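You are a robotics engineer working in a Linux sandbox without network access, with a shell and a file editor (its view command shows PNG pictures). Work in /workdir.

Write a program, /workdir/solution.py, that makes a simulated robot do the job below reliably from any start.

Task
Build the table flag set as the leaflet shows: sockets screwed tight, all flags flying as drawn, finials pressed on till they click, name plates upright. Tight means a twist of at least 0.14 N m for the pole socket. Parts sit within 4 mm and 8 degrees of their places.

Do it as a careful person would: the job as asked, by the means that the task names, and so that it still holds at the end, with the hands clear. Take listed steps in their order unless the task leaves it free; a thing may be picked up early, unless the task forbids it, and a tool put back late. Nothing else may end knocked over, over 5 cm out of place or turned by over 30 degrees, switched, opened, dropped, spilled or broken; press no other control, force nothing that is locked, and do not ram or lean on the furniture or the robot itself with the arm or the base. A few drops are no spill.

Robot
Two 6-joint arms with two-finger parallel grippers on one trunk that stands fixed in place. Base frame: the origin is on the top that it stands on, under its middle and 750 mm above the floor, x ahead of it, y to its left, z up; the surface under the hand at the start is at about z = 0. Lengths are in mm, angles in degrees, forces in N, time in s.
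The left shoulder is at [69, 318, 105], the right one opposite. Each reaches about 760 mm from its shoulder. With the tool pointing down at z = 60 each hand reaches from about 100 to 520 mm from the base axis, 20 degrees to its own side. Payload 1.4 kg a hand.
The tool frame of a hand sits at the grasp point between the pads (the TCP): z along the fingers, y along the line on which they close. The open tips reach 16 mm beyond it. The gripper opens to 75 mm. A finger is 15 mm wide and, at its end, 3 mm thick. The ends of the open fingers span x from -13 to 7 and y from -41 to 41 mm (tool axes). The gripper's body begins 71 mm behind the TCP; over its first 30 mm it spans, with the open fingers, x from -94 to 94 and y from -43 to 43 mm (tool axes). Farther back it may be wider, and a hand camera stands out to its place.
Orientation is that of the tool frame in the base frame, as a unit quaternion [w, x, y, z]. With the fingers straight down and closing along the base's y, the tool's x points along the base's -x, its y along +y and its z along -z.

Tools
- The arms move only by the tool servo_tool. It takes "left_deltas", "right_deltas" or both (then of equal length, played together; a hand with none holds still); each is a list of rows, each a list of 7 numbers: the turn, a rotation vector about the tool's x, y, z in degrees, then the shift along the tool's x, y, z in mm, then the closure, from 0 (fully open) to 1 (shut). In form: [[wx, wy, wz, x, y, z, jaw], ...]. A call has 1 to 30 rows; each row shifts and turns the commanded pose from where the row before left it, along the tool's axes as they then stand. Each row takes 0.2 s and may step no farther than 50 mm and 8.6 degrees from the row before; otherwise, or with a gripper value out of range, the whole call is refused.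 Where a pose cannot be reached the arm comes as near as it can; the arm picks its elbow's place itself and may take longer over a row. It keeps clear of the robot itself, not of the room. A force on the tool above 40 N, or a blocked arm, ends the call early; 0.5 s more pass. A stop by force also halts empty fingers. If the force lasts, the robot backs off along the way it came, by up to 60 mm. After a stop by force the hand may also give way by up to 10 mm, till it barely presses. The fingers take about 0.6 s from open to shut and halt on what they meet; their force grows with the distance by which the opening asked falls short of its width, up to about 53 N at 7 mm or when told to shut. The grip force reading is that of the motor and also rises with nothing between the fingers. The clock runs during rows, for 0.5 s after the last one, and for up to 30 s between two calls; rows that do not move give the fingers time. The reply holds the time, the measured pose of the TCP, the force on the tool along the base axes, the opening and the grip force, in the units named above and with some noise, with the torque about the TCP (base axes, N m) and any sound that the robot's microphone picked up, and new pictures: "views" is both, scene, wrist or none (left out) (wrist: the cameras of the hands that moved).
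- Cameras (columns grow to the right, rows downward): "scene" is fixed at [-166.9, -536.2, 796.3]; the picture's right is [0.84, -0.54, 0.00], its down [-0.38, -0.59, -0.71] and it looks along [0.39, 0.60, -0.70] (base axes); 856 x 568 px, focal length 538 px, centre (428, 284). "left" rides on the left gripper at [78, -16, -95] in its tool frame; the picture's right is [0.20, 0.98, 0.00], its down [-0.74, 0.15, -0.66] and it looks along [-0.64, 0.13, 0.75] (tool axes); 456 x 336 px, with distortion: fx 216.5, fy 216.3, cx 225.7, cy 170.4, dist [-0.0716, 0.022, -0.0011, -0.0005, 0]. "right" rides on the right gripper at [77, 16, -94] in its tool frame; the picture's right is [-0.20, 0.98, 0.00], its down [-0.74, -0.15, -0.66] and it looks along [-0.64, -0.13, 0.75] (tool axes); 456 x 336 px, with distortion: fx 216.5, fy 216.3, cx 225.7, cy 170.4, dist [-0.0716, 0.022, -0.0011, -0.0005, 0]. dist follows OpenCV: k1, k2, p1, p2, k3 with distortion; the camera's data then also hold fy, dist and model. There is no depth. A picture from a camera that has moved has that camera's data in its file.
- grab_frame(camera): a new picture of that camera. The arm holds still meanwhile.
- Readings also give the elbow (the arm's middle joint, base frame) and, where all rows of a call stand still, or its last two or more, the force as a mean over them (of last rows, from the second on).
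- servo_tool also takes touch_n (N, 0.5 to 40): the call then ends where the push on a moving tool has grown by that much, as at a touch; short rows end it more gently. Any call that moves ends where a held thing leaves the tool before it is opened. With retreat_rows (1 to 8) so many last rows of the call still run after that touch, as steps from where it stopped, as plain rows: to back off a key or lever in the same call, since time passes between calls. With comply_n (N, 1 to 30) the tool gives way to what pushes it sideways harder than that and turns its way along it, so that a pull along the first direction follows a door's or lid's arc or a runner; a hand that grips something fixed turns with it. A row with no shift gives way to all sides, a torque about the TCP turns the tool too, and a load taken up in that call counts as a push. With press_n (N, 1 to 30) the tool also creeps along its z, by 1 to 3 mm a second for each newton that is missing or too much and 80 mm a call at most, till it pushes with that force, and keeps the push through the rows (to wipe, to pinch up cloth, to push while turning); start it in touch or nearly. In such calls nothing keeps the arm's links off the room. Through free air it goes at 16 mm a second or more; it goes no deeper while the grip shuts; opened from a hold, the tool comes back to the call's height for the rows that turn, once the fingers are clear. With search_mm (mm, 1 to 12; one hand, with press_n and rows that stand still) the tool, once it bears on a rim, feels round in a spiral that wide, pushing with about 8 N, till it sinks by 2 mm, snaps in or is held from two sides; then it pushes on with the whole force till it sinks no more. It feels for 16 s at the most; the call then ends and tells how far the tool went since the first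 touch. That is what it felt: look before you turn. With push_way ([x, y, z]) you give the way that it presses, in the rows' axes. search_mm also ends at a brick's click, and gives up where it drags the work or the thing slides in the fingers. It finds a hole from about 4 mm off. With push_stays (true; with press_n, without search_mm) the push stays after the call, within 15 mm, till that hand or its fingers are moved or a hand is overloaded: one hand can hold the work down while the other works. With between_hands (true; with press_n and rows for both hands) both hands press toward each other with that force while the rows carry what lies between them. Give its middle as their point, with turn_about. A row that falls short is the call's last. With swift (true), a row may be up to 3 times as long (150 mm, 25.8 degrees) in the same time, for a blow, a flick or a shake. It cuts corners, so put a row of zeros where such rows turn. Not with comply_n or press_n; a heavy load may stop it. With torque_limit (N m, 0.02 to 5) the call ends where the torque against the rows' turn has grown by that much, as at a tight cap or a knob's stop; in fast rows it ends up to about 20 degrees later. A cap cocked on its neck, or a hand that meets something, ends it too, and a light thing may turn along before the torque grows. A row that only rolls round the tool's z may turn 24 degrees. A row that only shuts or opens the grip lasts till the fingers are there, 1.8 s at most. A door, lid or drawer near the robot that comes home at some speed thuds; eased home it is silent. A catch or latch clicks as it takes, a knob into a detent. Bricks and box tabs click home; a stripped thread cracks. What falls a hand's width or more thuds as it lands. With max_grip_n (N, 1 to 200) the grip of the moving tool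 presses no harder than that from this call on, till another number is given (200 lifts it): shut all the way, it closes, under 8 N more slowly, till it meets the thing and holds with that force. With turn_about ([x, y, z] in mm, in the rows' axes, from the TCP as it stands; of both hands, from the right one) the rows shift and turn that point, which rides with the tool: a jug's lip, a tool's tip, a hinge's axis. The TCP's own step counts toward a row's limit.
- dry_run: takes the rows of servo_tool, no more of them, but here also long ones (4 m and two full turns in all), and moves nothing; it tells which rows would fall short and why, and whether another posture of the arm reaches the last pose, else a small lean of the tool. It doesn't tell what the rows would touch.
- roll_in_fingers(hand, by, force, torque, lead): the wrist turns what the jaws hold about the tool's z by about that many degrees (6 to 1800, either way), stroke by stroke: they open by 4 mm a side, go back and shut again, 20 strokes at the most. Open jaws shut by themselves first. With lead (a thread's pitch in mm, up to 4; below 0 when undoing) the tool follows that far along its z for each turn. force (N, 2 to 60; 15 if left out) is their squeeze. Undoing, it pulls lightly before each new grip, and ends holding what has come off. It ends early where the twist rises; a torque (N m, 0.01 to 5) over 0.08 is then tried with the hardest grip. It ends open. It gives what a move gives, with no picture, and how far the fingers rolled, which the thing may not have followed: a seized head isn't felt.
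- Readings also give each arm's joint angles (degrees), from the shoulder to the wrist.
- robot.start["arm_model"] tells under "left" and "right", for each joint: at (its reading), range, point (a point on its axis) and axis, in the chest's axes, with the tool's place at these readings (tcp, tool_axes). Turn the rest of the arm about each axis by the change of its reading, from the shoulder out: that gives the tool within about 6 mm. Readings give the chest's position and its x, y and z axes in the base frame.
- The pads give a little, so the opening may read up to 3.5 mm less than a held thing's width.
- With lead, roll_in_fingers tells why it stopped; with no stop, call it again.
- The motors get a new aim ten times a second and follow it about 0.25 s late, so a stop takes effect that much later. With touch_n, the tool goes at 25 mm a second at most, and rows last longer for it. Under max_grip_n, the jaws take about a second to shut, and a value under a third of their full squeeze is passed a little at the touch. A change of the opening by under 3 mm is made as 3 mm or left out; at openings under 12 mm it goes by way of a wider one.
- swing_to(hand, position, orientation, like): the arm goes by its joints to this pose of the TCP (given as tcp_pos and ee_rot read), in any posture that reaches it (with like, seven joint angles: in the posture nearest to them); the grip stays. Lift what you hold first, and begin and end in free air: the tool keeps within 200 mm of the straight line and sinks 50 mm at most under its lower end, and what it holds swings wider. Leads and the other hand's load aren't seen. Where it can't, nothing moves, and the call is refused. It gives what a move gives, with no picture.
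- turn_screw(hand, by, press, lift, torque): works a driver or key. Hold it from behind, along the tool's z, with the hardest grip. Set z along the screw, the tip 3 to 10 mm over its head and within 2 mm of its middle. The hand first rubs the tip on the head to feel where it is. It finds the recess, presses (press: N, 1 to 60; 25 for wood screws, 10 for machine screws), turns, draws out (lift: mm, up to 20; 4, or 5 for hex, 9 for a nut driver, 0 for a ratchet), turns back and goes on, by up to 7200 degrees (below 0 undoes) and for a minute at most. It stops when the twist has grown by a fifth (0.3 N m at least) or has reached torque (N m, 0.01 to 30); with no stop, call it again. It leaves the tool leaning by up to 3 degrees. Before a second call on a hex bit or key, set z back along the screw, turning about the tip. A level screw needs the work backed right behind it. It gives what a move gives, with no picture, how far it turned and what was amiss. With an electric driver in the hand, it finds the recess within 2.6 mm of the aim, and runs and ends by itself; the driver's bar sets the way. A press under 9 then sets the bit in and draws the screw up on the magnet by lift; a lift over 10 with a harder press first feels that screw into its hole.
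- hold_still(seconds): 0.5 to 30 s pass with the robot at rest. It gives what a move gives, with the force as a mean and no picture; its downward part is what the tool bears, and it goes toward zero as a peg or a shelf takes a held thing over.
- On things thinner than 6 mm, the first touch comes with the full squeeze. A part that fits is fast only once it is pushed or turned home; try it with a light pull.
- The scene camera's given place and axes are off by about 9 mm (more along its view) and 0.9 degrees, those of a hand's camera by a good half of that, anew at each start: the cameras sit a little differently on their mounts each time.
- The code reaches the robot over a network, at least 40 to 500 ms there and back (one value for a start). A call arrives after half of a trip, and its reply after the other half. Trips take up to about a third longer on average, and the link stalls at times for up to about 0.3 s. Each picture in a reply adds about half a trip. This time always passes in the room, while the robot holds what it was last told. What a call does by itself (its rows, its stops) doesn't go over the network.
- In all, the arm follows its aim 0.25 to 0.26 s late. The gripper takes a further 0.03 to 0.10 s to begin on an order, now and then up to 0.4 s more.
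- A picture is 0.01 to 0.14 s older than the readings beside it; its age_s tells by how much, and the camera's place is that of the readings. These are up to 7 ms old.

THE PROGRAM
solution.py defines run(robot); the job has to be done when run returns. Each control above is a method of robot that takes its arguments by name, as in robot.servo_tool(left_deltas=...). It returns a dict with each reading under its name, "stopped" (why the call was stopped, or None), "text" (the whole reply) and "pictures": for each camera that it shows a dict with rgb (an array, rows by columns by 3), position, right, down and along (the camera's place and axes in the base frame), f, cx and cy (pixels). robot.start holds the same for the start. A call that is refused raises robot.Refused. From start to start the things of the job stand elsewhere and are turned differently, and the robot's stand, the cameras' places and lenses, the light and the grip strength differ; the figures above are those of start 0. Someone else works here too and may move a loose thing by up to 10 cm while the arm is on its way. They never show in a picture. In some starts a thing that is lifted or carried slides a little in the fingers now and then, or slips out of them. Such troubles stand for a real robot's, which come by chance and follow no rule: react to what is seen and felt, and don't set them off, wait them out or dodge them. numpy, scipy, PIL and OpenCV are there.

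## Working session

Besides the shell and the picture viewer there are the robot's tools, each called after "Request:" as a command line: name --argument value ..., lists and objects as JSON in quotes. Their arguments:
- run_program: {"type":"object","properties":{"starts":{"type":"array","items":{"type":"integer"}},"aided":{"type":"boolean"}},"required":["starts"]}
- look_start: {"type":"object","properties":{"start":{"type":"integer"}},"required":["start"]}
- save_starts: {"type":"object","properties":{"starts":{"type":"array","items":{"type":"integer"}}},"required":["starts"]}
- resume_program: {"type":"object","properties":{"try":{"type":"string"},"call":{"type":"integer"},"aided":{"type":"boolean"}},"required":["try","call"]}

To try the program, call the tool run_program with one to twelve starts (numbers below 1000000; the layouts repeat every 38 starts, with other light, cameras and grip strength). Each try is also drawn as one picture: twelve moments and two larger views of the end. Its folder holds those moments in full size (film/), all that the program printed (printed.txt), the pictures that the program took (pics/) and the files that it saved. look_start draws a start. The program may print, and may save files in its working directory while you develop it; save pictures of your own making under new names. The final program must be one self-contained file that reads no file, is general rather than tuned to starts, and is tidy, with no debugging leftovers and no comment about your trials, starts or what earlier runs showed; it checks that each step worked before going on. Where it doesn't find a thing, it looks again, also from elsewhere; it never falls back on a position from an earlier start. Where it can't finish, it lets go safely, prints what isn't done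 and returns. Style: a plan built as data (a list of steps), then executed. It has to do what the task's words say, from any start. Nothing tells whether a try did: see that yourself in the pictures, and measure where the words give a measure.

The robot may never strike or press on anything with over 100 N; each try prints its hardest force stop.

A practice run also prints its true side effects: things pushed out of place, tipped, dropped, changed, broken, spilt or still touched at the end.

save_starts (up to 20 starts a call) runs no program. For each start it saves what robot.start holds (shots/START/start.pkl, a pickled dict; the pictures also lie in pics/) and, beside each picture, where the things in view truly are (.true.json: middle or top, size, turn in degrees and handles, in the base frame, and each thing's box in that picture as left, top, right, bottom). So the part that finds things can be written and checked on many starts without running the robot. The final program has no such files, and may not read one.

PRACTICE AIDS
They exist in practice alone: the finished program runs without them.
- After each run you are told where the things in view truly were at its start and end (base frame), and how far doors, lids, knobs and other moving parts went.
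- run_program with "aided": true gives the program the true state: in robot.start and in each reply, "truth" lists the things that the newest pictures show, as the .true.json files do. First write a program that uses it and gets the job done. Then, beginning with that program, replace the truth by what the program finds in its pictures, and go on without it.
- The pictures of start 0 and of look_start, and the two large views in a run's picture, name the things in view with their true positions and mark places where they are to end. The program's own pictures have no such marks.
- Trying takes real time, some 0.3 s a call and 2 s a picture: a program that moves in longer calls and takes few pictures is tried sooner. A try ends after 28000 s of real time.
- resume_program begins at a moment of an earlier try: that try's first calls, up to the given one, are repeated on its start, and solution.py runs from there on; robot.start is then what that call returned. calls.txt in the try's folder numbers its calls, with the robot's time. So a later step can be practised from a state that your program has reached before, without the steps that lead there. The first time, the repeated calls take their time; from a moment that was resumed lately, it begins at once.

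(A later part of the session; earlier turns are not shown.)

View /workdir/v/a.png

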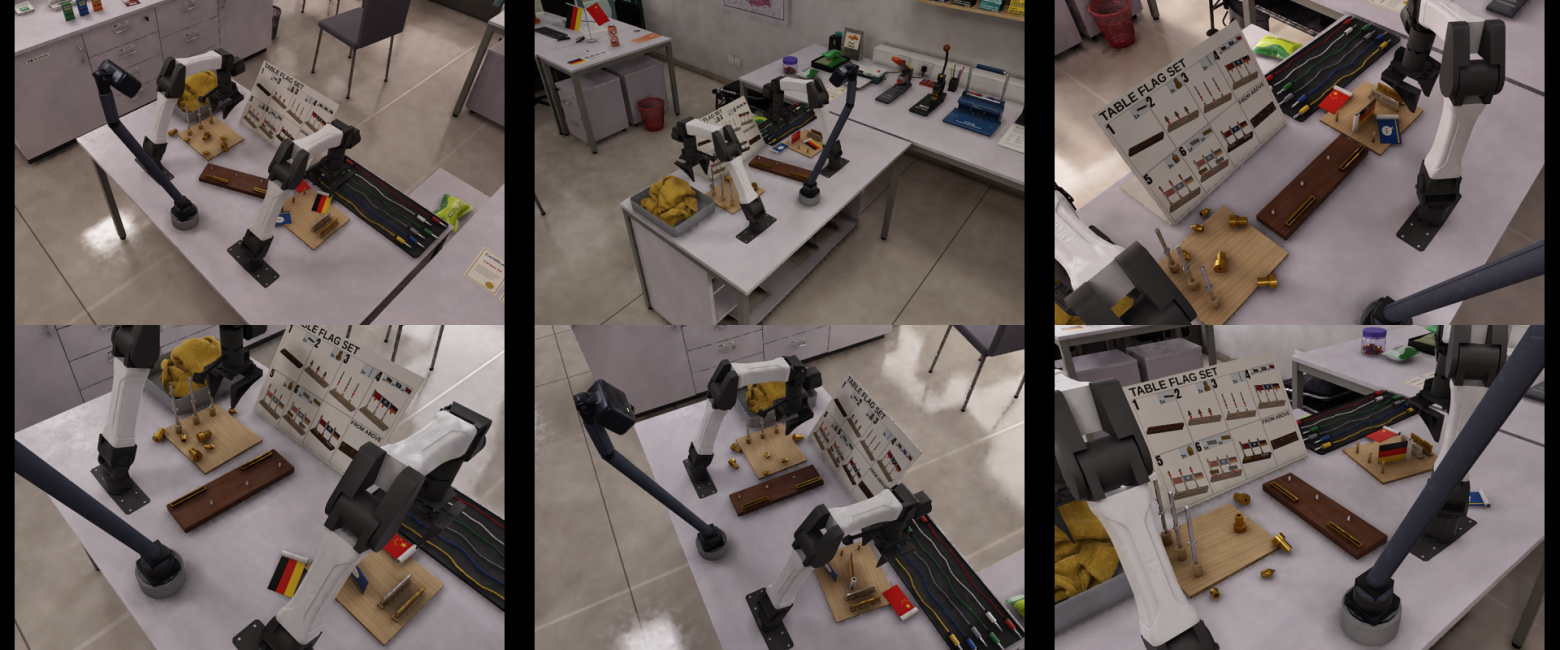

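```bash
cd /workdir; cat > t39.py <<'E'
from ortho import *
import off
ims=[]
for s in (41,42,43,45):
    run=f'033_start{s}'; ck=sorted(glob.glob(f'runs/{run}/ck_*.pkl'))[1]; cell=off.load(run,int(ck[-8:-4]))
    vs=[vload(run,c) for c in calls(run)[:28]]
    for v in vs: cell.arms[v.side<0].place_view(v)
    im=np.ascontiguousarray(ortho(vs,z=6,step=2,lo=(300,-900),hi=(800,50)))
    for x in range(300,801,100): cv2.line(im,(0,(800-x)//2),(8,(800-x)//2),(0,255,0))
    for y in range(0,-901,-100): cv2.line(im,((50-y)//2,242),((50-y)//2,250),(0,255,0))
    ims.append(im)
cv2.imwrite('v/a.png',mont(ims,2))
E
python t39.py
```

```text
Traceback (most recent call last):
  File "/workdir/t39.py", line 6, in <module>
    vs=[vload(run,c) for c in calls(run)[:28]]
        ~~~~~^^^^^^^
  File "/workdir/vv.py", line 7, in vload
    d=pickle.load(open(f'/workdir/runs/{run}/views/{call:04d}.pkl','rb')); v=unpack(d); v.things=[Thing(KINDS[n],p) for n,p,h in d['things']]; v.held=next((t for t,x in zip(v.things,d['things']) if x[2]),None); return v
                                                                                                        ~~~~~^^^
KeyError: 'room not yet seen'
```

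View /workdir/v/a.png

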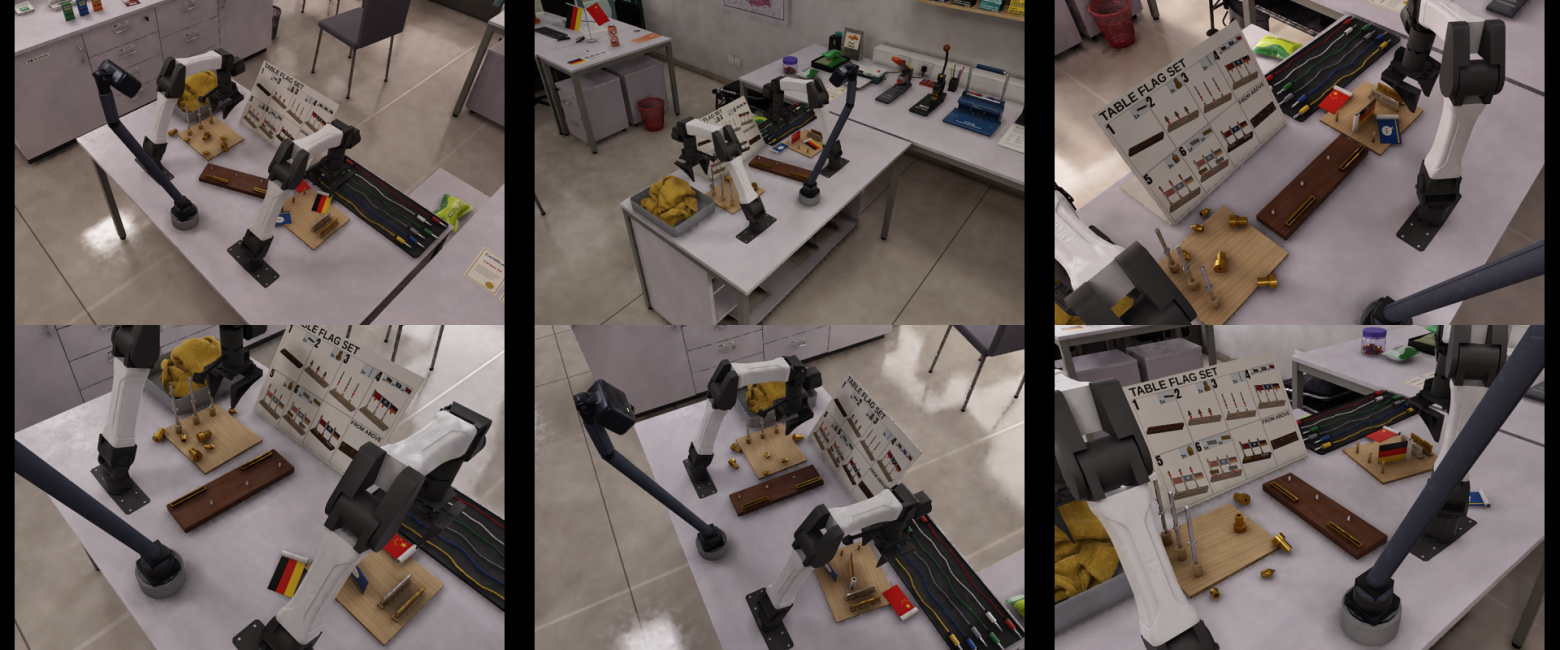

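```bash
cd /workdir; sed -i 's/^KINDS={k.name:k for k in \[BASE,/KINDS={k.name:k for k in [*[k for k in globals().values() if isinstance(k,Kind)],UNSEEN.kind,BASE,/' vv.py; python t39.py && echo ok
```

```text
ok
```

View /workdir/v/a.png

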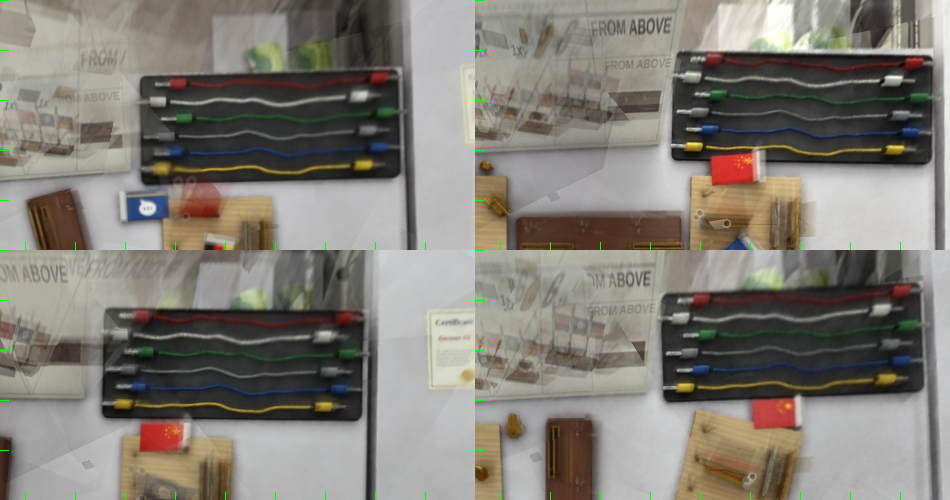

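```bash
cd /workdir; cat > t40.py <<'E'
from ortho import *
import off,time
from shapefit import shape_step
items=[]
def make(p): return [box((-p[0],p[0]),(-p[1],p[1]),(0,p[2]),"black")]
for s in (40,41,42,43,44,45):
    run=f'033_start{s}'; ck=sorted(glob.glob(f'runs/{run}/ck_*.pkl'))[1]; cell=off.load(run,int(ck[-8:-4]))
    vs=[vload(run,c) for c in calls(run)[:28]]
    for v in vs: cell.arms[v.side<0].place_view(v)
    t=time.time(); K=Kind('leads',make((110,260,8)),('black',))
    x,y=grid(np.arange(440,700,20),np.arange(-800,801,25)); poses=shift(x,y,0); sc=agreement(K,poses,vs,8); st=poses[sc.argmax()]
    near=best_views(vs,st[:3,3]-(60,0,0),150,9); oth=cell.all(LEAFLET,FLAG_BOARD,*FLAGS)
    fits=[fit_outline(K.solids,shift(dx,dy)@st,near,(20,30,1,.2,.2,5),[p for t in cell.all(LEAFLET) for p in t.pieces()],(14,9,5,3,2)) for dx,dy in zip(*grid((-10,10),(-20,0,20)))]
    f=max(fits,key=lambda f:f.support); print(s,sc.max().round(2),st[:2,3],f.pose[:3,3].round(),round(heading(f.pose),1),[round(g.support,2) for g in fits],round(time.time()-t,1))
    items.append(dict(views=near,T=f.pose,prior=f.pose,slack=(5,5,.5,.1,.1,1),blockers=[p for t in oth for p in t.pieces()]))
p=np.array([110,260,8.]); p0=p.copy()
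for r in (4,3,3,2,2):
    p,s,e=shape_step(make,p,np.array([5,5,5.]),p0,items,r,max(.7,r/3)); print(p.round(1),end=' ')
E
python t40.py
```

```text
40 0.39 [ 600. -400.] [ 591. -402.   -1.] 0.4 [0.81, 0.81, 0.81, 0.64, 0.81, 0.81] 0.5
41 0.27 [ 560. -500.] [ 552. -490.   -3.] 1.6 [0.74, 0.81, 0.8, 0.73, 0.8, 0.8] 0.5
42 0.29 [ 600. -600.] [ 589. -605.   -2.] -1.0 [0.79, 0.79, 0.79, 0.79, 0.79, 0.79] 0.5
43 0.35 [ 580. -450.] [ 575. -415.   -1.] -0.6 [0.73, 0.75, 0.85, 0.73, 0.76, 0.85] 0.5
44 0.36 [ 600. -400.] [ 591. -402.   -1.] 0.3 [0.86, 0.86, 0.86, 0.86, 0.86, 0.86] 0.5
45 0.29 [ 620. -550.] [ 619. -584.   -1.] 2.2 [0.81, 0.81, 0.69, 0.81, 0.81, 0.69] 0.5
[108.  258.4   9.1] [107.2 257.8   9.9] [106.9 257.7  10.3] [106.9 257.7  10.4] [106.8 257.7  10.5] 
```

```bash
cd /workdir; python - <<'E'
from ed import *
sub('h_parts','LEAFLET = Kind(','''LEADS = Kind("tray of leads", [box((-107, 107), (-258, 258), (0, 10.5), "black")], ("black",))
LEAFLET = Kind(''')
sub('h_search','def find_leaflet(points):','''def find_leads(views):
    """The black tray of leads, if one lies along the table's far side."""
    poses = shift(*grid(np.arange(440, 700, 20), np.arange(-800, 801, 25)))
    start = poses[agreement(LEADS, poses, views, 8).argmax()]
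    near = best_views(views, start[:3, 3] - (60, 0, 0), 150, 9)
    fits = [fit_outline(LEADS.solids, shift(x, y) @ start, near, (20, 30, 1, 0.2, 0.2, 5), reaches=(14, 9, 5, 3, 2))
            for x, y in zip(*grid((-10, 10), (-25, 0, 25)))]
    yield from [Thing(LEADS, fit.pose) for fit in sorted(fits, key=lambda fit: fit.support)[-1:] if fit.support > 0.5]


def find_leaflet(points):''')
sub('k_stock','*find_tray(cell.views)]','*find_tray(cell.views), *find_leads(cell.views)]')
sub('k_stock','cell.all(LEAFLET, TRAY)','cell.all(LEAFLET, TRAY, LEADS)')
sub('j_moves','cell.all(POLE_BOARD, FLAG_BOARD))','cell.all(POLE_BOARD, FLAG_BOARD, LEADS))')
E
python build.py; python sm.py 033_start42 | cut -c1-500; grep -n "scores" runs/033_start42/printed.txt | head -12 | cut -c1-130; python -c "
from vv import *; print(calls('033_start42')[28:50])"
```

```text
033_start42  [0 loorou0] [62@130 finpar0] [62@130 scrChisoctig0] !79 the fingers missed the socket (31.5)
  [80@205 scroffsoctig0] !118 the socket doesn't screw onto its stud
  [120@314 scrGersoctig0] [221@603 scroffsoctig1] [307@847 scrChisoctig1] !344 the socket doesn't screw onto its stud
  [346@946 scrChisoctig2] !357 the socket doesn't screw onto its stud
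  [359@981 scrChisoctig3] !368 the socket doesn't screw onto its stud
  [370@1003 scrChisoctig4] !381 the socket doesn't screw onto its stud
  [383@1038 scrChisoctig5] !396 the socket doesn't screw onto its stud
  [383@1038 end] | ['end clock 1083.0 cpu 47 calls 400']
7:    socket scores 0.47 0.50 (known 0.47 0.50), 6.0 mm from where it was, lean 9
8:    socket scores 0.49 0.46 (known 0.49 0.46), 1.3 mm from where it was, lean 6
17:    socket scores 0.88 0.92 (known 0.58 0.62), 11.7 mm from where it was, lean 90
18:    socket scores 0.86 0.92 (known 0.52 0.58), 11.9 mm from where it was, lean 90
39:    socket scores 0.74 0.94 (known 0.40 0.43), 8.0 mm from where it was, lean 86
40:    socket scores 0.76 0.92 (known 0.40 0.46), 7.8 mm from where it was, lean 85
50:    socket scores 0.72 0.96 (known 0.72 0.96), 3.7 mm from where it was, lean 0
80:    socket scores 0.43 0.82 (known 0.43 0.82), 1.4 mm from where it was, lean 1
81:    socket scores 0.40 0.81 (known 0.40 0.81), 0.8 mm from where it was, lean 1
107:    socket scores 0.54 0.60 (known 0.54 0.60), 3.0 mm from where it was, lean 154
108:    socket scores 0.68 0.82 (known 0.49 0.56), 12.7 mm from where it was, lean 102
129:    socket scores 0.60 0.79 (known 0.60 0.79), 1.8 mm from where it was, lean 0
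[65, 67, 70, 72, 82, 85, 88, 91, 98, 101, 103, 115, 122, 125, 127, 129, 137, 139, 147, 150, 152, 159]
```

```bash
cd /workdir; cat > t41.py <<'E'
from vv import *
import time
run='033_start42'; vs=[vload(run,c) for c in (65,67,70)]; v=vload(run,72)
s=min([t for t in v.things if t.kind is SOCKET],key=lambda t:length(t.middle()-v.tool[:3,3])); oth=[t for t in v.things if t is not s]; spot=s.middle()
print(s.pose[:3,3],lean(s.pose))
for n in (2,3):
    views=[w.without([o for o in oth if o.kind in SHOWY]) for w in vs[:n]]
    sp=colour_spots(views,'brass',20,0.6*38,spot-25,spot+25)[:4]; print('spots',sp)
    sc,poses=rough_poses(SOCKET,sp[0],views); print(sc,[(round(lean(p)),round(heading(p))) for p in poses],agreement(SOCKET,poses,views).round(2))
    for p in match_colours(SOCKET,poses,views): f=fit_thing(SOCKET,p,views,oth); print('  ',round(lean(p)),round(lean(f.pose)),f.middle().round(),round(f.score,2),round(f.support,2),agreement(SOCKET,f.pose[None],views).round(2))
    t=time.time(); R=Rotation.random(60,random_state=0).as_matrix(); fs=[fit_thing(SOCKET,pose(r,spot)@shift(*-SOCKET.middle),views,oth,(5,5,5,25,25,25),(9,7,4,3,2)) for r in R]
    fs.sort(key=lambda f:-f.support); print(time.time()-t,[(round(lean(f.pose)),f.middle().round().tolist(),round(f.score,2),round(f.support,2)) for f in fs[:4]])
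cv2.imwrite('v/a.png',mont([shot(w,spot,35,300,[fs[0]]) for w in vs+[v]],4))
E
python t41.py
```

```text
[233.3   66.09   0.01] 5.934056325741892
spots [[229.7   61.97  20.  ]]
0.4556425873598924 [(101, 40), (101, -100), (0, 40), (0, 180), (101, -80), (0, 140)] [ 0.11  0.05  0.3   0.26 -0.01  0.24]
   101 84 [238.  68.  14.] 0.74 0.86 [0.63]
   3 4 [232.  63.  26.] 0.3 0.42 [0.21]
   2 3 [231.  62.  20.] 0.34 0.4 [0.29]
2.171027660369873 [(66, [235.0, 66.0, 15.0], 0.41, 0.56), (41, [234.0, 62.0, 21.0], 0.17, 0.51), (43, [234.0, 62.0, 21.0], 0.33, 0.49), (161, [236.0, 62.0, 14.0], 0.31, 0.49)]
spots [[229.7   59.47  20.  ]]
0.3801156682957208 [(101, 20), (0, -120), (0, 20), (101, -120), (101, -80), (0, 160)] [0.13 0.25 0.26 0.14 0.14 0.18]
   97 85 [238.  68.  15.] 0.73 0.9 [0.59]
   3 6 [232.  63.  21.] 0.4 0.47 [0.34]
   2 1 [233.  63.  23.] 0.34 0.45 [0.26]
3.1524033546447754 [(68, [236.0, 66.0, 16.0], 0.47, 0.6), (87, [236.0, 67.0, 17.0], 0.43, 0.56), (43, [235.0, 63.0, 21.0], 0.41, 0.54), (42, [235.0, 63.0, 21.0], 0.39, 0.54)]
```

View /workdir/v/a.png

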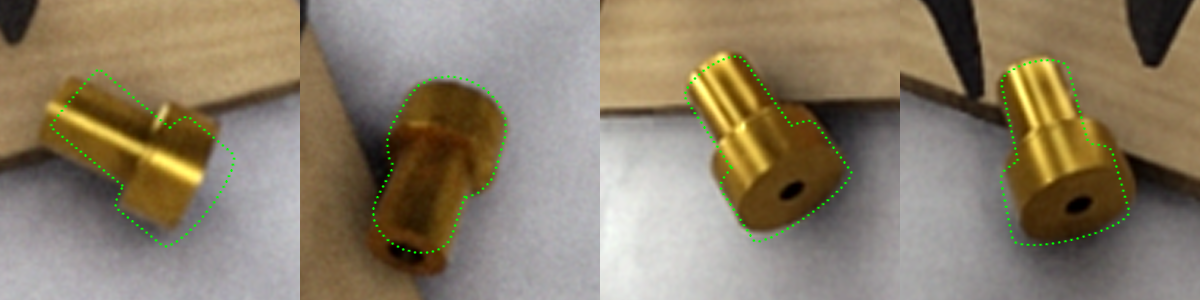

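```bash
cd /workdir; cat > t42.py <<'E'
from vv import *
for run in ('033_start41','033_start45','031_start1','030_start1','026_start1','027_start1','028_start1','029_start1'):
    try: cs=calls(run)
    except Exception: continue
    prev=None
    for c in cs:
        if run=='033_start41' and c>430: break
        try: v=vload(run,c)
        except Exception: continue
        if v.held is not None and prev is not None and prev.held is None and prev.side==v.side:
            bs=[t for t in v.things if t.kind in(POLE_BOARD,FLAG_BOARD)]; b=min(bs,key=lambda t:t.distance([v.held.middle()])[0]); out=[]
            if b.distance([v.held.pose[:3,3]-40*UP])[0]<8 and v.held.kind not in(SOCKET,FINIAL):
                P=b.pose
                for w in (prev,v):
                    oth=[t for t in w.things if t.kind is not b.kind]; f=fit_thing(b.kind,P,[w],oth,(3,3,1,.3,.3,1),(6,4,3,2)); P=f.pose; out.append((round(f.score,2),round(f.support,2)))
                print(run[:3],c,v.held.kind.name[:6],out,end='; ')
        prev=v
E
python t42.py
```

```text
033 396 pole [(0.84, 0.89), (0.76, 0.87)]; 033 426 pole [(0.82, 0.85), (0.26, 0.12)]; 033 449 pole [(0.67, 0.7), (0.56, 0.76)]; 033 485 pole [(0.61, 0.8), (0.77, 1.0)]; 033 515 pole [(0.76, 0.89), (0.58, 0.89)]; 033 550 German [(0.66, 0.98), (0.48, 0.84)]; 031 684 China  [(0.81, 0.79), (0.76, 0.74)]; 026 522 Chines [(0.51, 0.75), (0.7, 0.8)]; 
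```

```bash
cd /workdir; python - <<'E'
from ed import *
# --- things remember failed grips
sub('b_shapes','''    tries: int = 0  # how often a hand has set out for it
''','''    tries: int = 0  # how often a hand has set out for it
    missed: tuple = ()  # the tool poses at which a grip on it has failed
''')
sub('j_moves','''    alive, costs = cheap_first(alive, costs, 900)
''','''    for tool in thing.missed:
        costs += 7 * np.exp(-length(tools[alive, :3, 3] - tool[:3, 3]) / 40 - length(tools[alive, :3, Z] - tool[:3, Z]) / 0.5)
    alive, costs = cheap_first(alive, costs, 900)
''')
# --- base: shifted starts
sub('h_search','''    elif thing.kind in (BASE, BOARD):
        flips = [turn(Z, 180 if thing.kind is BASE else 90)]
''','''    elif thing.kind is BASE:
        flips = [shift(x) @ turn(Z, half_turn) for x in (0, -12, 12, -24, 24) for half_turn in (0, 180)][1:]
    elif thing.kind in (BOARD, POLE_BOARD, FLAG_BOARD):
        flips = [turn(Z, 90)]
''')
sub('h_search','''def search(kind, views''','''def second_opinions(thing, views, others):
    """The thing fitted afresh round the same place: from every way in which it may rest or, if it has no colour, by its edges alone."""
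    kind = thing.kind
    if not kind.colours:
        starts = [best_shift(kind.drawn, thing.pose, views, 20)]
    else:
        poses = shift(*thing.middle()[:2], BOARD_TOP / 2) @ turn(Z, np.arange(0, 360, 20)) @ kind.rests[:, None]
        starts = [match_colours(kind, some, views)[0] for some in poses.reshape(-1, 6, 4, 4)]
    return [fit_thing(kind, start, views, others) for start in starts]


def search(kind, views''')
between('l_handling','def locate(cell, thing):','def confirm(','''def carrier(cell, thing):
    """The board that a thing stands or lies on, if any."""
    feet = carry(thing.pose, thing.kind.corners)
    return next((board for board in cell.all(POLE_BOARD, FLAG_BOARD) if board is not thing and board.distance(feet).min() < 3), None)


def locate(cell, thing):
    """Finds a thing afresh from near, and gives the views. If it is not where it was, the hands look ever farther round."""
    kind, others, board = thing.kind, cell.others(thing), carrier(cell, thing)
    for _ in range(3):
        spot, views, reach = thing.middle(), [], 10 + 0.4 * kind.size.max()
        for count in (2, 1, 1):
            views = look_round(cell, spot, 150 + 0.4 * kind.size.max(), count, views, skip=[thing])
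            known = fit_thing(kind, thing.pose, views, others)
            found = [known] + search(kind, views, spot - reach, spot + reach, others)
            if not any(seen.support > 0.75 for seen in found):
                found += second_opinions(max(found, key=Thing.merit), views, others)
            best = max(found, key=lambda seen: seen.merit() + 0.06 * (seen is known))
            print(f"    {kind.name} scores {best.score:.2f} {best.support:.2f} (known {known.score:.2f} {known.support:.2f}), {length(best.middle() - spot):.1f} mm from where it was, lean {lean(best.pose):.0f}")
            if best.score < 0.2 or best.support > 0.7 and (len(views) > 2 or best.score > SURE and alike(best.pose, thing.pose, kind)):
                break
        if (best.score > 0.6 * SURE and kind.colours or best.support > 0.6) and length(best.middle() - spot) < 2 * reach:
            thing.pose, thing.score = best.pose, best.score
            return views
        print(f"the {kind.name} is not where it was")
        if board and not kind.colours:
            find_again(cell, board)
            board = None
            continue
        cell.views = look_round(cell, spot, 290, 2)
        found = search(kind, cell.views + views, spot - 170, spot + 170, others)
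        if not found or found[0].score < 0.6 * SURE:
            cell.things = others
            try:
                found = find_for_sure(cell, kind, 1, *TABLE)
            finally:
                cell.things = others + [thing]
        thing.pose, cell.views = found[0].pose, []
    raise Trouble(f"the {kind.name} doesn't show clearly")


def move_along(cell, stand, to):
    """Sets the base or a board to a new pose, with all that is on it."""
    change = twist(untwist(to @ inverse(stand.pose)))
    load = cell.mounted.values() if stand is cell.base else [thing for thing in cell.loose(*PARTS) if carrier(cell, thing) is stand]
    for thing in (stand, *load):
        thing.pose = change @ thing.pose


def find_again(cell, stand):
    """Looks for the base or a board that has been moved; a board is taken to have turned the least that its outline allows."""
    known = stand.pose
    try:
        locate(cell, stand)
    finally:
        found, stand.pose = stand.pose, known
    half_turn = 180 * (stand is not cell.base and abs(wrap(heading(found) - heading(known))) > 90)
    move_along(cell, stand, found @ turn(Z, half_turn))
    cell.lost.discard(stand)


def sight_stand(cell, stand, views, point):
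    """The base or a board as the views show it near a point."""
    def fitted(aside):
        return fit_thing(stand.kind, shift(*stand.pose[:2, 3]) @ turn(Z, heading(stand.pose)) @ shift(*aside), views, cell.others(stand),
                         (3, 3, 0.8, 0.15, 0.15, 0.6), (6, 4, 3, 2), carry(inverse(stand.pose), [point])[0])

    seen = fitted((0, 0))
    if seen.support < 0.75:
        other = max(map(fitted, ((-7, 0), (7, 0), (-15, 0), (15, 0), (0, -7), (0, 7))), key=lambda seen: np.nan_to_num(seen.support))
        seen = other if other.support > seen.support + 0.1 else seen
    print(f"    {stand.kind.name} seen {seen.score:.2f} {seen.support:.2f}", carry(seen.pose @ inverse(stand.pose), [point])[0] - point, offset(seen.pose, stand.pose)[3:])
    return seen


''')
between('l_handling','def pick(cell','def set_down(','''def pick(cell, thing, move, views, rise):
    """Takes a thing and lifts it; if its board comes up with it, both are set back."""
    arm, board = move.arm, carrier(cell, thing)
    cell.go(arm, arm.solve(thing.pose @ move.grasp @ shift(z=-APPROACH)), move.grips.opening)
    view = arm.look()
    confirm(cell, thing, view, views)
    board_shows = board and sight_stand(cell, board, [view], thing.middle()).support > 0.6
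    tool = thing.pose @ move.grasp
    thing.missed += (tool,)
    arm.glide(tool @ shift(z=-19), 8)
    arm.line_up(tool @ shift(z=-10), tool[:3, Z], 1.1)
    arm.glide(tool @ shift(z=move.grips.press), 4)
    print("    pick miss", offset(arm.tool, tool))
    if length(offset(arm.tool, tool)[3:]) > 2.2:
        raise Trouble(f"the hand doesn't get square to the {thing.kind.name}")
    close_on(arm, thing, move.grips, move.grasp)
    taken = arm.tool
    arm.glide(shift(z=rise) @ taken, 8)
    view = check_grip(arm)
    if board_shows and sight_stand(cell, board, [view], taken[:3, 3]).support < 0.3:
        arm.glide(taken, 4)
        let_go(arm)
        cell.lost.add(board)
        raise Trouble(f"the {thing.kind.name} sticks in its {board.kind.name}")
    thing.missed = thing.missed[:-1]


''')
sub('l_handling','''        arm.set_opening(grips.opening)
        raise Trouble(f"the fingers missed the {thing.kind.name} ({arm.width:.1f})")''','''        width = arm.width
        arm.set_opening(grips.opening)
        raise Trouble(f"the fingers missed the {thing.kind.name} and shut to {width:.0f} mm")''')
sub('i_cell','''        self.base_lost, self.troubles = False, 0
''','''        self.lost, self.troubles = set(), 0  # the base or boards that seem to have moved; the troubles of the step at hand
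''')
sub('i_cell','''    def loose(self, kind):
        """The parts of a kind that are not yet on the base."""
        return [thing for thing in self.all(kind) if''','''    def loose(self, *kinds):
        """The parts of these kinds that are not yet on the base."""
        return [thing for thing in self.all(*kinds) if''')
sub('p_flags','for kind in FLAGS for other in cell.loose(kind) if','for other in cell.loose(*FLAGS) if')
sub('h_parts','''
HEAP = ''','''PARTS = (SOCKET, POLE, FINIAL, *FLAGS, *PLATES)

HEAP = ''')
between('m_fitting','def move_base(','def sight_top(','''def sight_base(cell, views, point):
    """Sets the base, with all that is on it, to where the views show it near a point."""
    seen = sight_stand(cell, cell.base, views, point)
    if seen.support < 0.45:
        cell.lost.add(cell.base)
        raise Trouble("the base has moved")
    if seen.support > 0:
        move_along(cell, cell.base, seen.pose)


def by_base(cell, view, point):
    """The view, moved so that it shows the base where that is taken to be."""
    seen = sight_stand(cell, cell.base, [view], point)
    return view.moved(cell.base.pose @ inverse(seen.pose), 0.4) if seen.support > 0.45 else view


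def check_seat(cell, kind, k, view=None):
    """Makes sure from two sides that a part is in its seat. One that is found elsewhere counts as loose again."""
    part = cell.mounted[kind, k]
    in_base = inverse(cell.base.pose) @ part.pose

    def misplaced(seen):
        rises = carry(seen, kind.corners)[:, Z] - carry(cell.base.pose @ in_base, kind.corners)[:, Z]
        print("    in seat?", kind.name, rises.max(), (inverse(cell.base.pose @ in_base) @ seen)[:3, 3])
        return np.abs(rises).max() > 4.5 or length((inverse(cell.base.pose @ in_base) @ seen)[:2, 3]) > 5

    if view:
        sight_base(cell, [view], part.pose[:3, 3])
        views = [view, by_base(cell, cell.look_at(part.pose[:3, 3] + 35 * UP, 180, skip=[part], square_to=view, elevation=40), part.pose[:3, 3])]
        seen = fit_thing(kind, part.pose, views, cell.others(part), (1.5, 1.5, 2, 3, 3, 3), (5, 3, 2))
        print(f"    seat support {seen.support:.2f}")
        if seen.support > 0.65 and not misplaced(seen.pose):
            return
    views, found = locate(cell, part), part.pose
    if length(found[:3, 3] - (cell.base.pose @ in_base)[:3, 3]) < 30:
        sight_base(cell, views, found[:3, 3])
    part.pose = found if misplaced(found) else cell.base.pose @ in_base
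    if misplaced(found):
        del cell.mounted[kind, k]
        raise Trouble(f"the {kind.name} is not in its seat")


''')
between('m_fitting','    def take_sight(helped):','    def peck():','''    def take_sight(helped):
        """Looks where the target lies under the part, and gives the line of sight."""
        views = [check_grip(arm)]
        sight_line = (inverse(target.pose) @ views[0].camera)[:3, 3] - at_rim[:3, 3]
        for _ in range(2):
            views += side_views(cell, arm, views) if helped or unit(sight_line)[Z] < 0.5 else []
            if len(views) > 1:
                fit_grasp(arm, views)
                arm.taken = arm.grasp
            if target is cell.base:
                sight_base(cell, views, (target.pose @ at_rim)[:3, 3])
            if target is cell.base or sight_top(target, views, part):
                break
        if target is not cell.base and not target.support > 0.5:
            raise Trouble("the top of the pole is not to be seen")
        return UP if len(views) > 1 else sight_line

''')
sub('m_fitting','''        top.pose = pose(top.pose[:3, :3], fit.pose[:3, 3])
''','''        top.pose, top.support = pose(top.pose[:3, :3], fit.pose[:3, 3]), fit.support
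''')
sub('m_fitting','''        take_sight(False)
''','''        sight_base(cell, [check_grip(arm)], (target.pose @ at_rim)[:3, 3])
''')
sub('m_fitting','Where it is to be watched, and wherever it has missed often, the other hand looks on from the side.','Where it is to be watched, where its own camera looks too flatly, or after misses, the other hand looks on from the side.')
sub('s_plan','''    if cell.base_lost:
        attempt(cell.robot, "find the base", find_base, cell)
''','''    for stand in list(cell.lost):
        attempt(cell.robot, f"find the {stand.kind.name}", find_again, cell, stand)
    cell.lost.clear()
''')
sub('l_handling','''    cell.lost.discard(stand)
''','')
# --- poles: camera above
sub('o_poles','((depth - 5) / 7) ** 2,','((depth - 5) / 7) ** 2 + (tilt > 0),')
# --- sockets
between('n_sockets','SOCKET_GRIPS = ','SOCKET_END_GRIPS','''SOCKET_GRIPS = Grips(SOCKET, 17.3, 31, 25, lambda x, height, tilt, depth: ((height - 29) / 7) ** 2 + (tilt / 60) ** 2 + ((depth - 6) / 7) ** 2
                     + 4 * ramp(height - overhang(90 - np.abs(tilt), depth), 20.5, 14.5),
                     [0], (22, 26, 30, 34), ROUND, np.arange(-135, 136, 7.5), (2, 6, 9.5, 12.5))
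''')
between('p_flags','def bite(','SLEEVE_GRIPS','')
s=open('src/p_flags.py').read().replace('bite(','overhang('); open('src/p_flags.py','w').write(s)
sub('j_moves','''@dataclass
class Move:''','''def overhang(tilt, depth):
    """How far a fingertip reaches past the middle of a rod that crosses the pad at that tilt and depth."""
    return (TIP - depth) * np.abs(np.sin(np.radians(tilt))) + 5.7 * np.abs(np.cos(np.radians(tilt)))


@dataclass
class Move:''')
sub('n_sockets','@ shift(z=27) @','@ shift(z=31) @')
between('n_sockets','    arm.grips, seated, turned','    def round_socket','''    arm.grips, turned, halts = SOCKET_GRIPS, 0, []

''')
between('n_sockets','    for count in itertools.count(1):','    socket.pose = seat(cell, STUDS[k], SOCKET_SEATED)\n    withdraw','''    while True:
        hard = any(halts[-2:]) or turned > THREAD_TURNS * 360
        arm.settle(round_socket(0))
        arm.set_opening(0, max_grip_n=200 if hard else 20)
        if not gripping(arm) or turned > (THREAD_TURNS + 2) * 360:
            raise Trouble("the socket doesn't screw onto its stud")
        aims, arm.way = arm.aims_for(round_socket(np.arange(2, 45, 2) if any(halts[-1:]) else STROKE_STEP * np.arange(1, len(grasps))))
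        stop = arm.drive(aims, torque_limit=TIGHT if hard else 0.15)
        stroke = wrap(-heading(inverse(socket.pose) @ arm.tool @ inverse(grasps[0])) - 120) + 120
        print(f"    turned {stroke:.0f} stop {bool(stop)} w {arm.width:.1f}", arm.reply[arm.name + "_wrist_torque"], (inverse(socket.pose) @ arm.tool @ inverse(grasps[0]))[:3, 3])
        arm.set_opening(SOCKET_GRIPS.opening)
        halts.append(bool(stop) * (1 + (hard and stroke < 35) + 2 * (hard and stroke < 16)))
        if sum(halts[-4:]) >= 5:
            break
        turned += max(stroke, 30)
        arm.follow(round_socket(np.linspace(stroke, 0, int(abs(stroke) / 8) + 2)[1:]))
        if len(halts) % 3 == 0:
            sight_base(cell, [arm.look()], socket.pose[:3, 3])
''')
sub('n_sockets','STROKE_STEP = 7.5\n','STROKE_STEP = 7.5\nTHREAD_TURNS = 5.3\nTIGHT = 0.24  # N m, well above what is asked\n')
E
grep -h "turned\|^## scr" runs/033_start4[1245]/printed.txt | awk '/^##/{printf "\n"} /turned/{printf "%s%s ", $2, ($4=="True"?"*":"")}' | cut -c1-150 | grep '\*' | head -24
```

```text
195 194 194 195 195 194 195 168* 10* 
195 195 195 194 194 194 194 156* 25* 30* 1* 
194 195 195 195 195 172* 40 3* 1* 
195 195 194 195 195 195 195 163* 9* 
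195 195 195 195 195 195 195 143* 17* 17* 16* 17* 16* 16* 
195 194 194 195 195 195 195 143* 18* 17* 18* 18* 18* 17* 17* 17* 18* 17* 18* 17* 17* 18* 18* 17* 18* 18* 17* 17* 16* 17* 18* 17* 17* 17* 17* 18* 18* 1
195 113* 18* 17* 18* 16* 18* 18* 18* 18* 18* 17* 18* 18* 17* 18* 18* 17* 17* 17* 18* 18* 17* 17* 18* 18* 18* 18* 17* 18* 17* 17* 18* 18* 18* 18* 18* 1
23* 17* 18* 18* 17* 17* 18* 18* 18* 18* 18* 17* 17* 17* 18* 18* 17* 17* 16* 17* 18* 17* 18* 17* 18* 18* 18* 18* 18* 17* 18* 17* 17* 18* 18* 17* 18* 17
20* 17* 18* 18* 18* 17* 17* 17* 17* 18* 18* 18* 18* 18* 18* 18* 18* 16* 18* 17* 18* 18* 18* 18* 18* 18* 17* 17* 18* 17* 17* 17* 17* 18* 17* 17* 18* 17
195 194 195 195 194 195 195 194 13* 18* 18* 18* 18* 18* 18* 19* 18* 19* 18* 18* 18* 18* 18* 18* 19* 19* 18* 18* 18* 18* 18* 18* 18* 18* 18* 18* 18* 18
19* 18* 18* 18* 17* 17* 17* 17* 17* 18* 18* 17* 18* 18* 18* 18* 18* 18* 18* 17* 18* 17* 17* 17* 17* 18* 18* 18* 18* 18* 17* 17* 18* 18* 17* 17* 18* 18
195 195 195 195 194 195 194 172* 40 194 194 141* 40 6* 1* 
195 23* 18* 18* 17* 17* 18* 19* 18* 18* 18* 18* 18* 18* 17* 19* 18* 18* 18* 18* 19* 18* 18* 18* 18* 18* 18* 19* 17* 19* 18* 18* 19* 18* 18* 18* 18* 18
195 195 195 195 195 195 195 117* 12* 
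195 195 195 195 195 195 195 80* 11* 
195 195 195 195 195 194 195 119* 38 89* 0* 
```

```bash
cd /workdir; python - <<'E'
from ed import *
sub('n_sockets','sum(halts[-4:]) >= 5','sum(halts[-4:]) >= 6')
sub('n_sockets','''    """Turns the socket stroke by stroke till it seats, and then on with the hardest grip till the twist is well above what is asked."""''','''    """Turns the socket stroke by stroke till it seats, and on with the hardest grip till strokes end early at a high twist, again and again."""''')
sub('m_fitting','''            raise Trouble("the top of the pole is not to be seen")''','''            cell.lost.add(min(cell.all(POLE), key=lambda pole: pole.distance(target.pose[None, :3, 3])))
            raise Trouble("the top of the pole is not to be seen")''')
sub('i_cell','# the base or boards that seem to have moved;','# the things that seem to have moved;')
sub('l_handling','''    errand = easiest(cell, [errand_for''','''    for arm in cell.arms:
        if arm.held is not None and arm.held.kind is not kind:
            put_away(cell, arm)
    errand = easiest(cell, [errand_for''')
between('s_plan','@dataclass(eq=False)','MOST_TROUBLES = ','''@dataclass(eq=False)
class Step:
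    """One piece of the job, and the kind of part and the place that it is about.

    Stages come in the leaflet's order; within a stage, the order is free."""
    stage: int
    text: str
    action: callable
    kind: Kind = None
    place: int = None
    done: bool = False
    troubles: int = 0


def make_plan():
    places = list(enumerate(("China", "office", "Germany")))
    return [Step(0, "look round", survey),
            Step(1, "find the parts", take_stock),
            *(Step(2, f"screw the {name} socket tight", fit_socket, SOCKET, k) for k, name in places),
            *(Step(3, f"stand the {name} pole in its socket", place_pole, POLE, k) for k, name in places),
            *(Step(4, f"fly the {name} flag", fit_flag, FLAGS[k], k) for k, name in places[::-1]),
            *(Step(5, f"press on the {name} finial", press_finial, FINIAL, k) for k, name in places),
            *(Step(6, f"stand the {kind.name} in its slot", stand_plate, kind, k) for k, kind in enumerate(PLATES)),
            Step(7, "check that all flags still fly as drawn", check_flags)]


''')
between('s_plan','    for stand in list(cell.lost):','    for arm in cell.arms:\n        if arm.held is not None and afresh','''    for thing in list(cell.lost):
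        seats = [place for place, part in cell.mounted.items() if part is thing]
        attempt(cell.robot, f"find the {thing.kind.name}", *((check_seat, cell, *seats[0]) if seats else (find_again, cell, thing)))
    cell.lost.clear()
''')
between('s_plan','def carry_out(','def clear_hands','''def open_steps(cell, steps):
    """The steps still to do, the next one first. A part that has left its seat opens its step again."""
    held = [arm.held.kind for arm in cell.arms if arm.held]
    return sorted((step for step in steps if not step.done or step.kind and (step.kind, step.place) not in cell.mounted),
                  key=lambda step: (step.stage, step.kind not in held, step.troubles))


def carry_out(cell, steps):
    while (step := next(iter(open_steps(cell, steps)), None)) and step.troubles < MOST_TROUBLES:
        cell.troubles = step.troubles
        step.done = attempt(cell.robot, step.text, step.action, cell, *[step.place] * bool(step.kind))
        if not step.done:
            step.troubles += 1
            recover(cell, lambda part: step.troubles % 2 == 0 and len(part.kind.rests) > 1)


''')
sub('s_plan','''    print("not done: " + "; ".join(step.text for step in steps) if steps else "the flag set is built")''','''    left = [step.text for step in open_steps(cell, steps)]
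    print("not done: " + "; ".join(left) if left else "the flag set is built")''')
E
cat > x3.py <<'E'
_attempt=attempt
STATE=[]
class Abort(BaseException): pass
CAP_CLOCK,CAP_TROUBLES=3600,12
def attempt(robot,text,action,*a):
    cell=CELL[0]; steps=STATE[0]; step=next((s for s in steps if s.text==text),None)
    if step:
        if cell.robot.n: checkpoint(cell,0,text,[(s.text,s.troubles,s.done) for s in steps])
        if cell.robot.last['clock']-STATE[1]>CAP_CLOCK or sum(s.troubles for s in steps)-STATE[2]>=CAP_TROUBLES: raise Abort
        print('##',text,step.troubles)
    def f(*a):
        try: action(*a)
        except Trouble: print('TROUBLE at call',cell.robot.n,[l for l in cell.robot.last['text'].split('\n') if l.startswith(('heard','stop'))]); raise
        except Exception: print('TROUBLE CRASH'); traceback.print_exc(file=sys.stdout); raise Trouble('crash')
        finally: sys.stdout.flush()
    return _attempt(robot,text,f,*a)
def run(robot):
    real=sys.stdout; sys.stdout=open('out.txt','w')
    cell,i,state=begin(robot); steps=make_plan()
    for t,n,d in state or ():
        for s in steps:
            if s.text==t: s.troubles,s.done=n,d
    STATE.extend([steps,robot.start['clock'],sum(s.troubles for s in steps)])
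    try: carry_out(cell,steps); print('##','end'); clear_hands(cell)
    except Abort: print('## aborted')
    left=open_steps(cell,steps); print('the flag set is built' if not left else 'not done')
    finish(cell); sys.stdout.close(); sys.stdout=real
    print(len(left),'left;',sum(s.troubles for s in steps),'troubles')
E
python build.py dev.py x3.py && python build.py && python -c "import S" && python -m pyflakes solution.py 2>/dev/null | head; python build.py dev.py x3.py; cat t19.py | head -20
```

```text
from t18 import *
names={k.name:k for k in [BASE,POLE_BOARD,FLAG_BOARD,SOCKET,FINIAL,POLE,TRAY,LEAFLET,*FLAGS,*PLATES]}
F={**pickle.load(open('v/found0.pkl','rb')),**pickle.load(open('v/found1.pkl','rb'))}
def stocked(run):
    cell,T=offline_cell(run); cell.things=cell.things[:3]+[Thing(names[n],p) for n,p in F[run]]; cell.bare=bare_table(cell.views); return cell
if __name__=='__main__':
  for run in RUNS:
    cell=stocked(run); print(run,len(cell.bare))
    for so,stud in zip(cell.all(SOCKET),STUDS):
        t=time.process_time(); so.pose=squared_up(so.pose); e=socket_errand(cell,so,stud); m=next_move(cell,e,so,2)
        print(' ',so.middle().round(),round(lean(so.pose)),m and (m.arm.name,m.grips.width,round(m.cost,1),'tilt',round(180-lean(m.grasp)),m.goal[:3,3].round(),round(lean(m.goal))),round(time.process_time()-t,1))
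```

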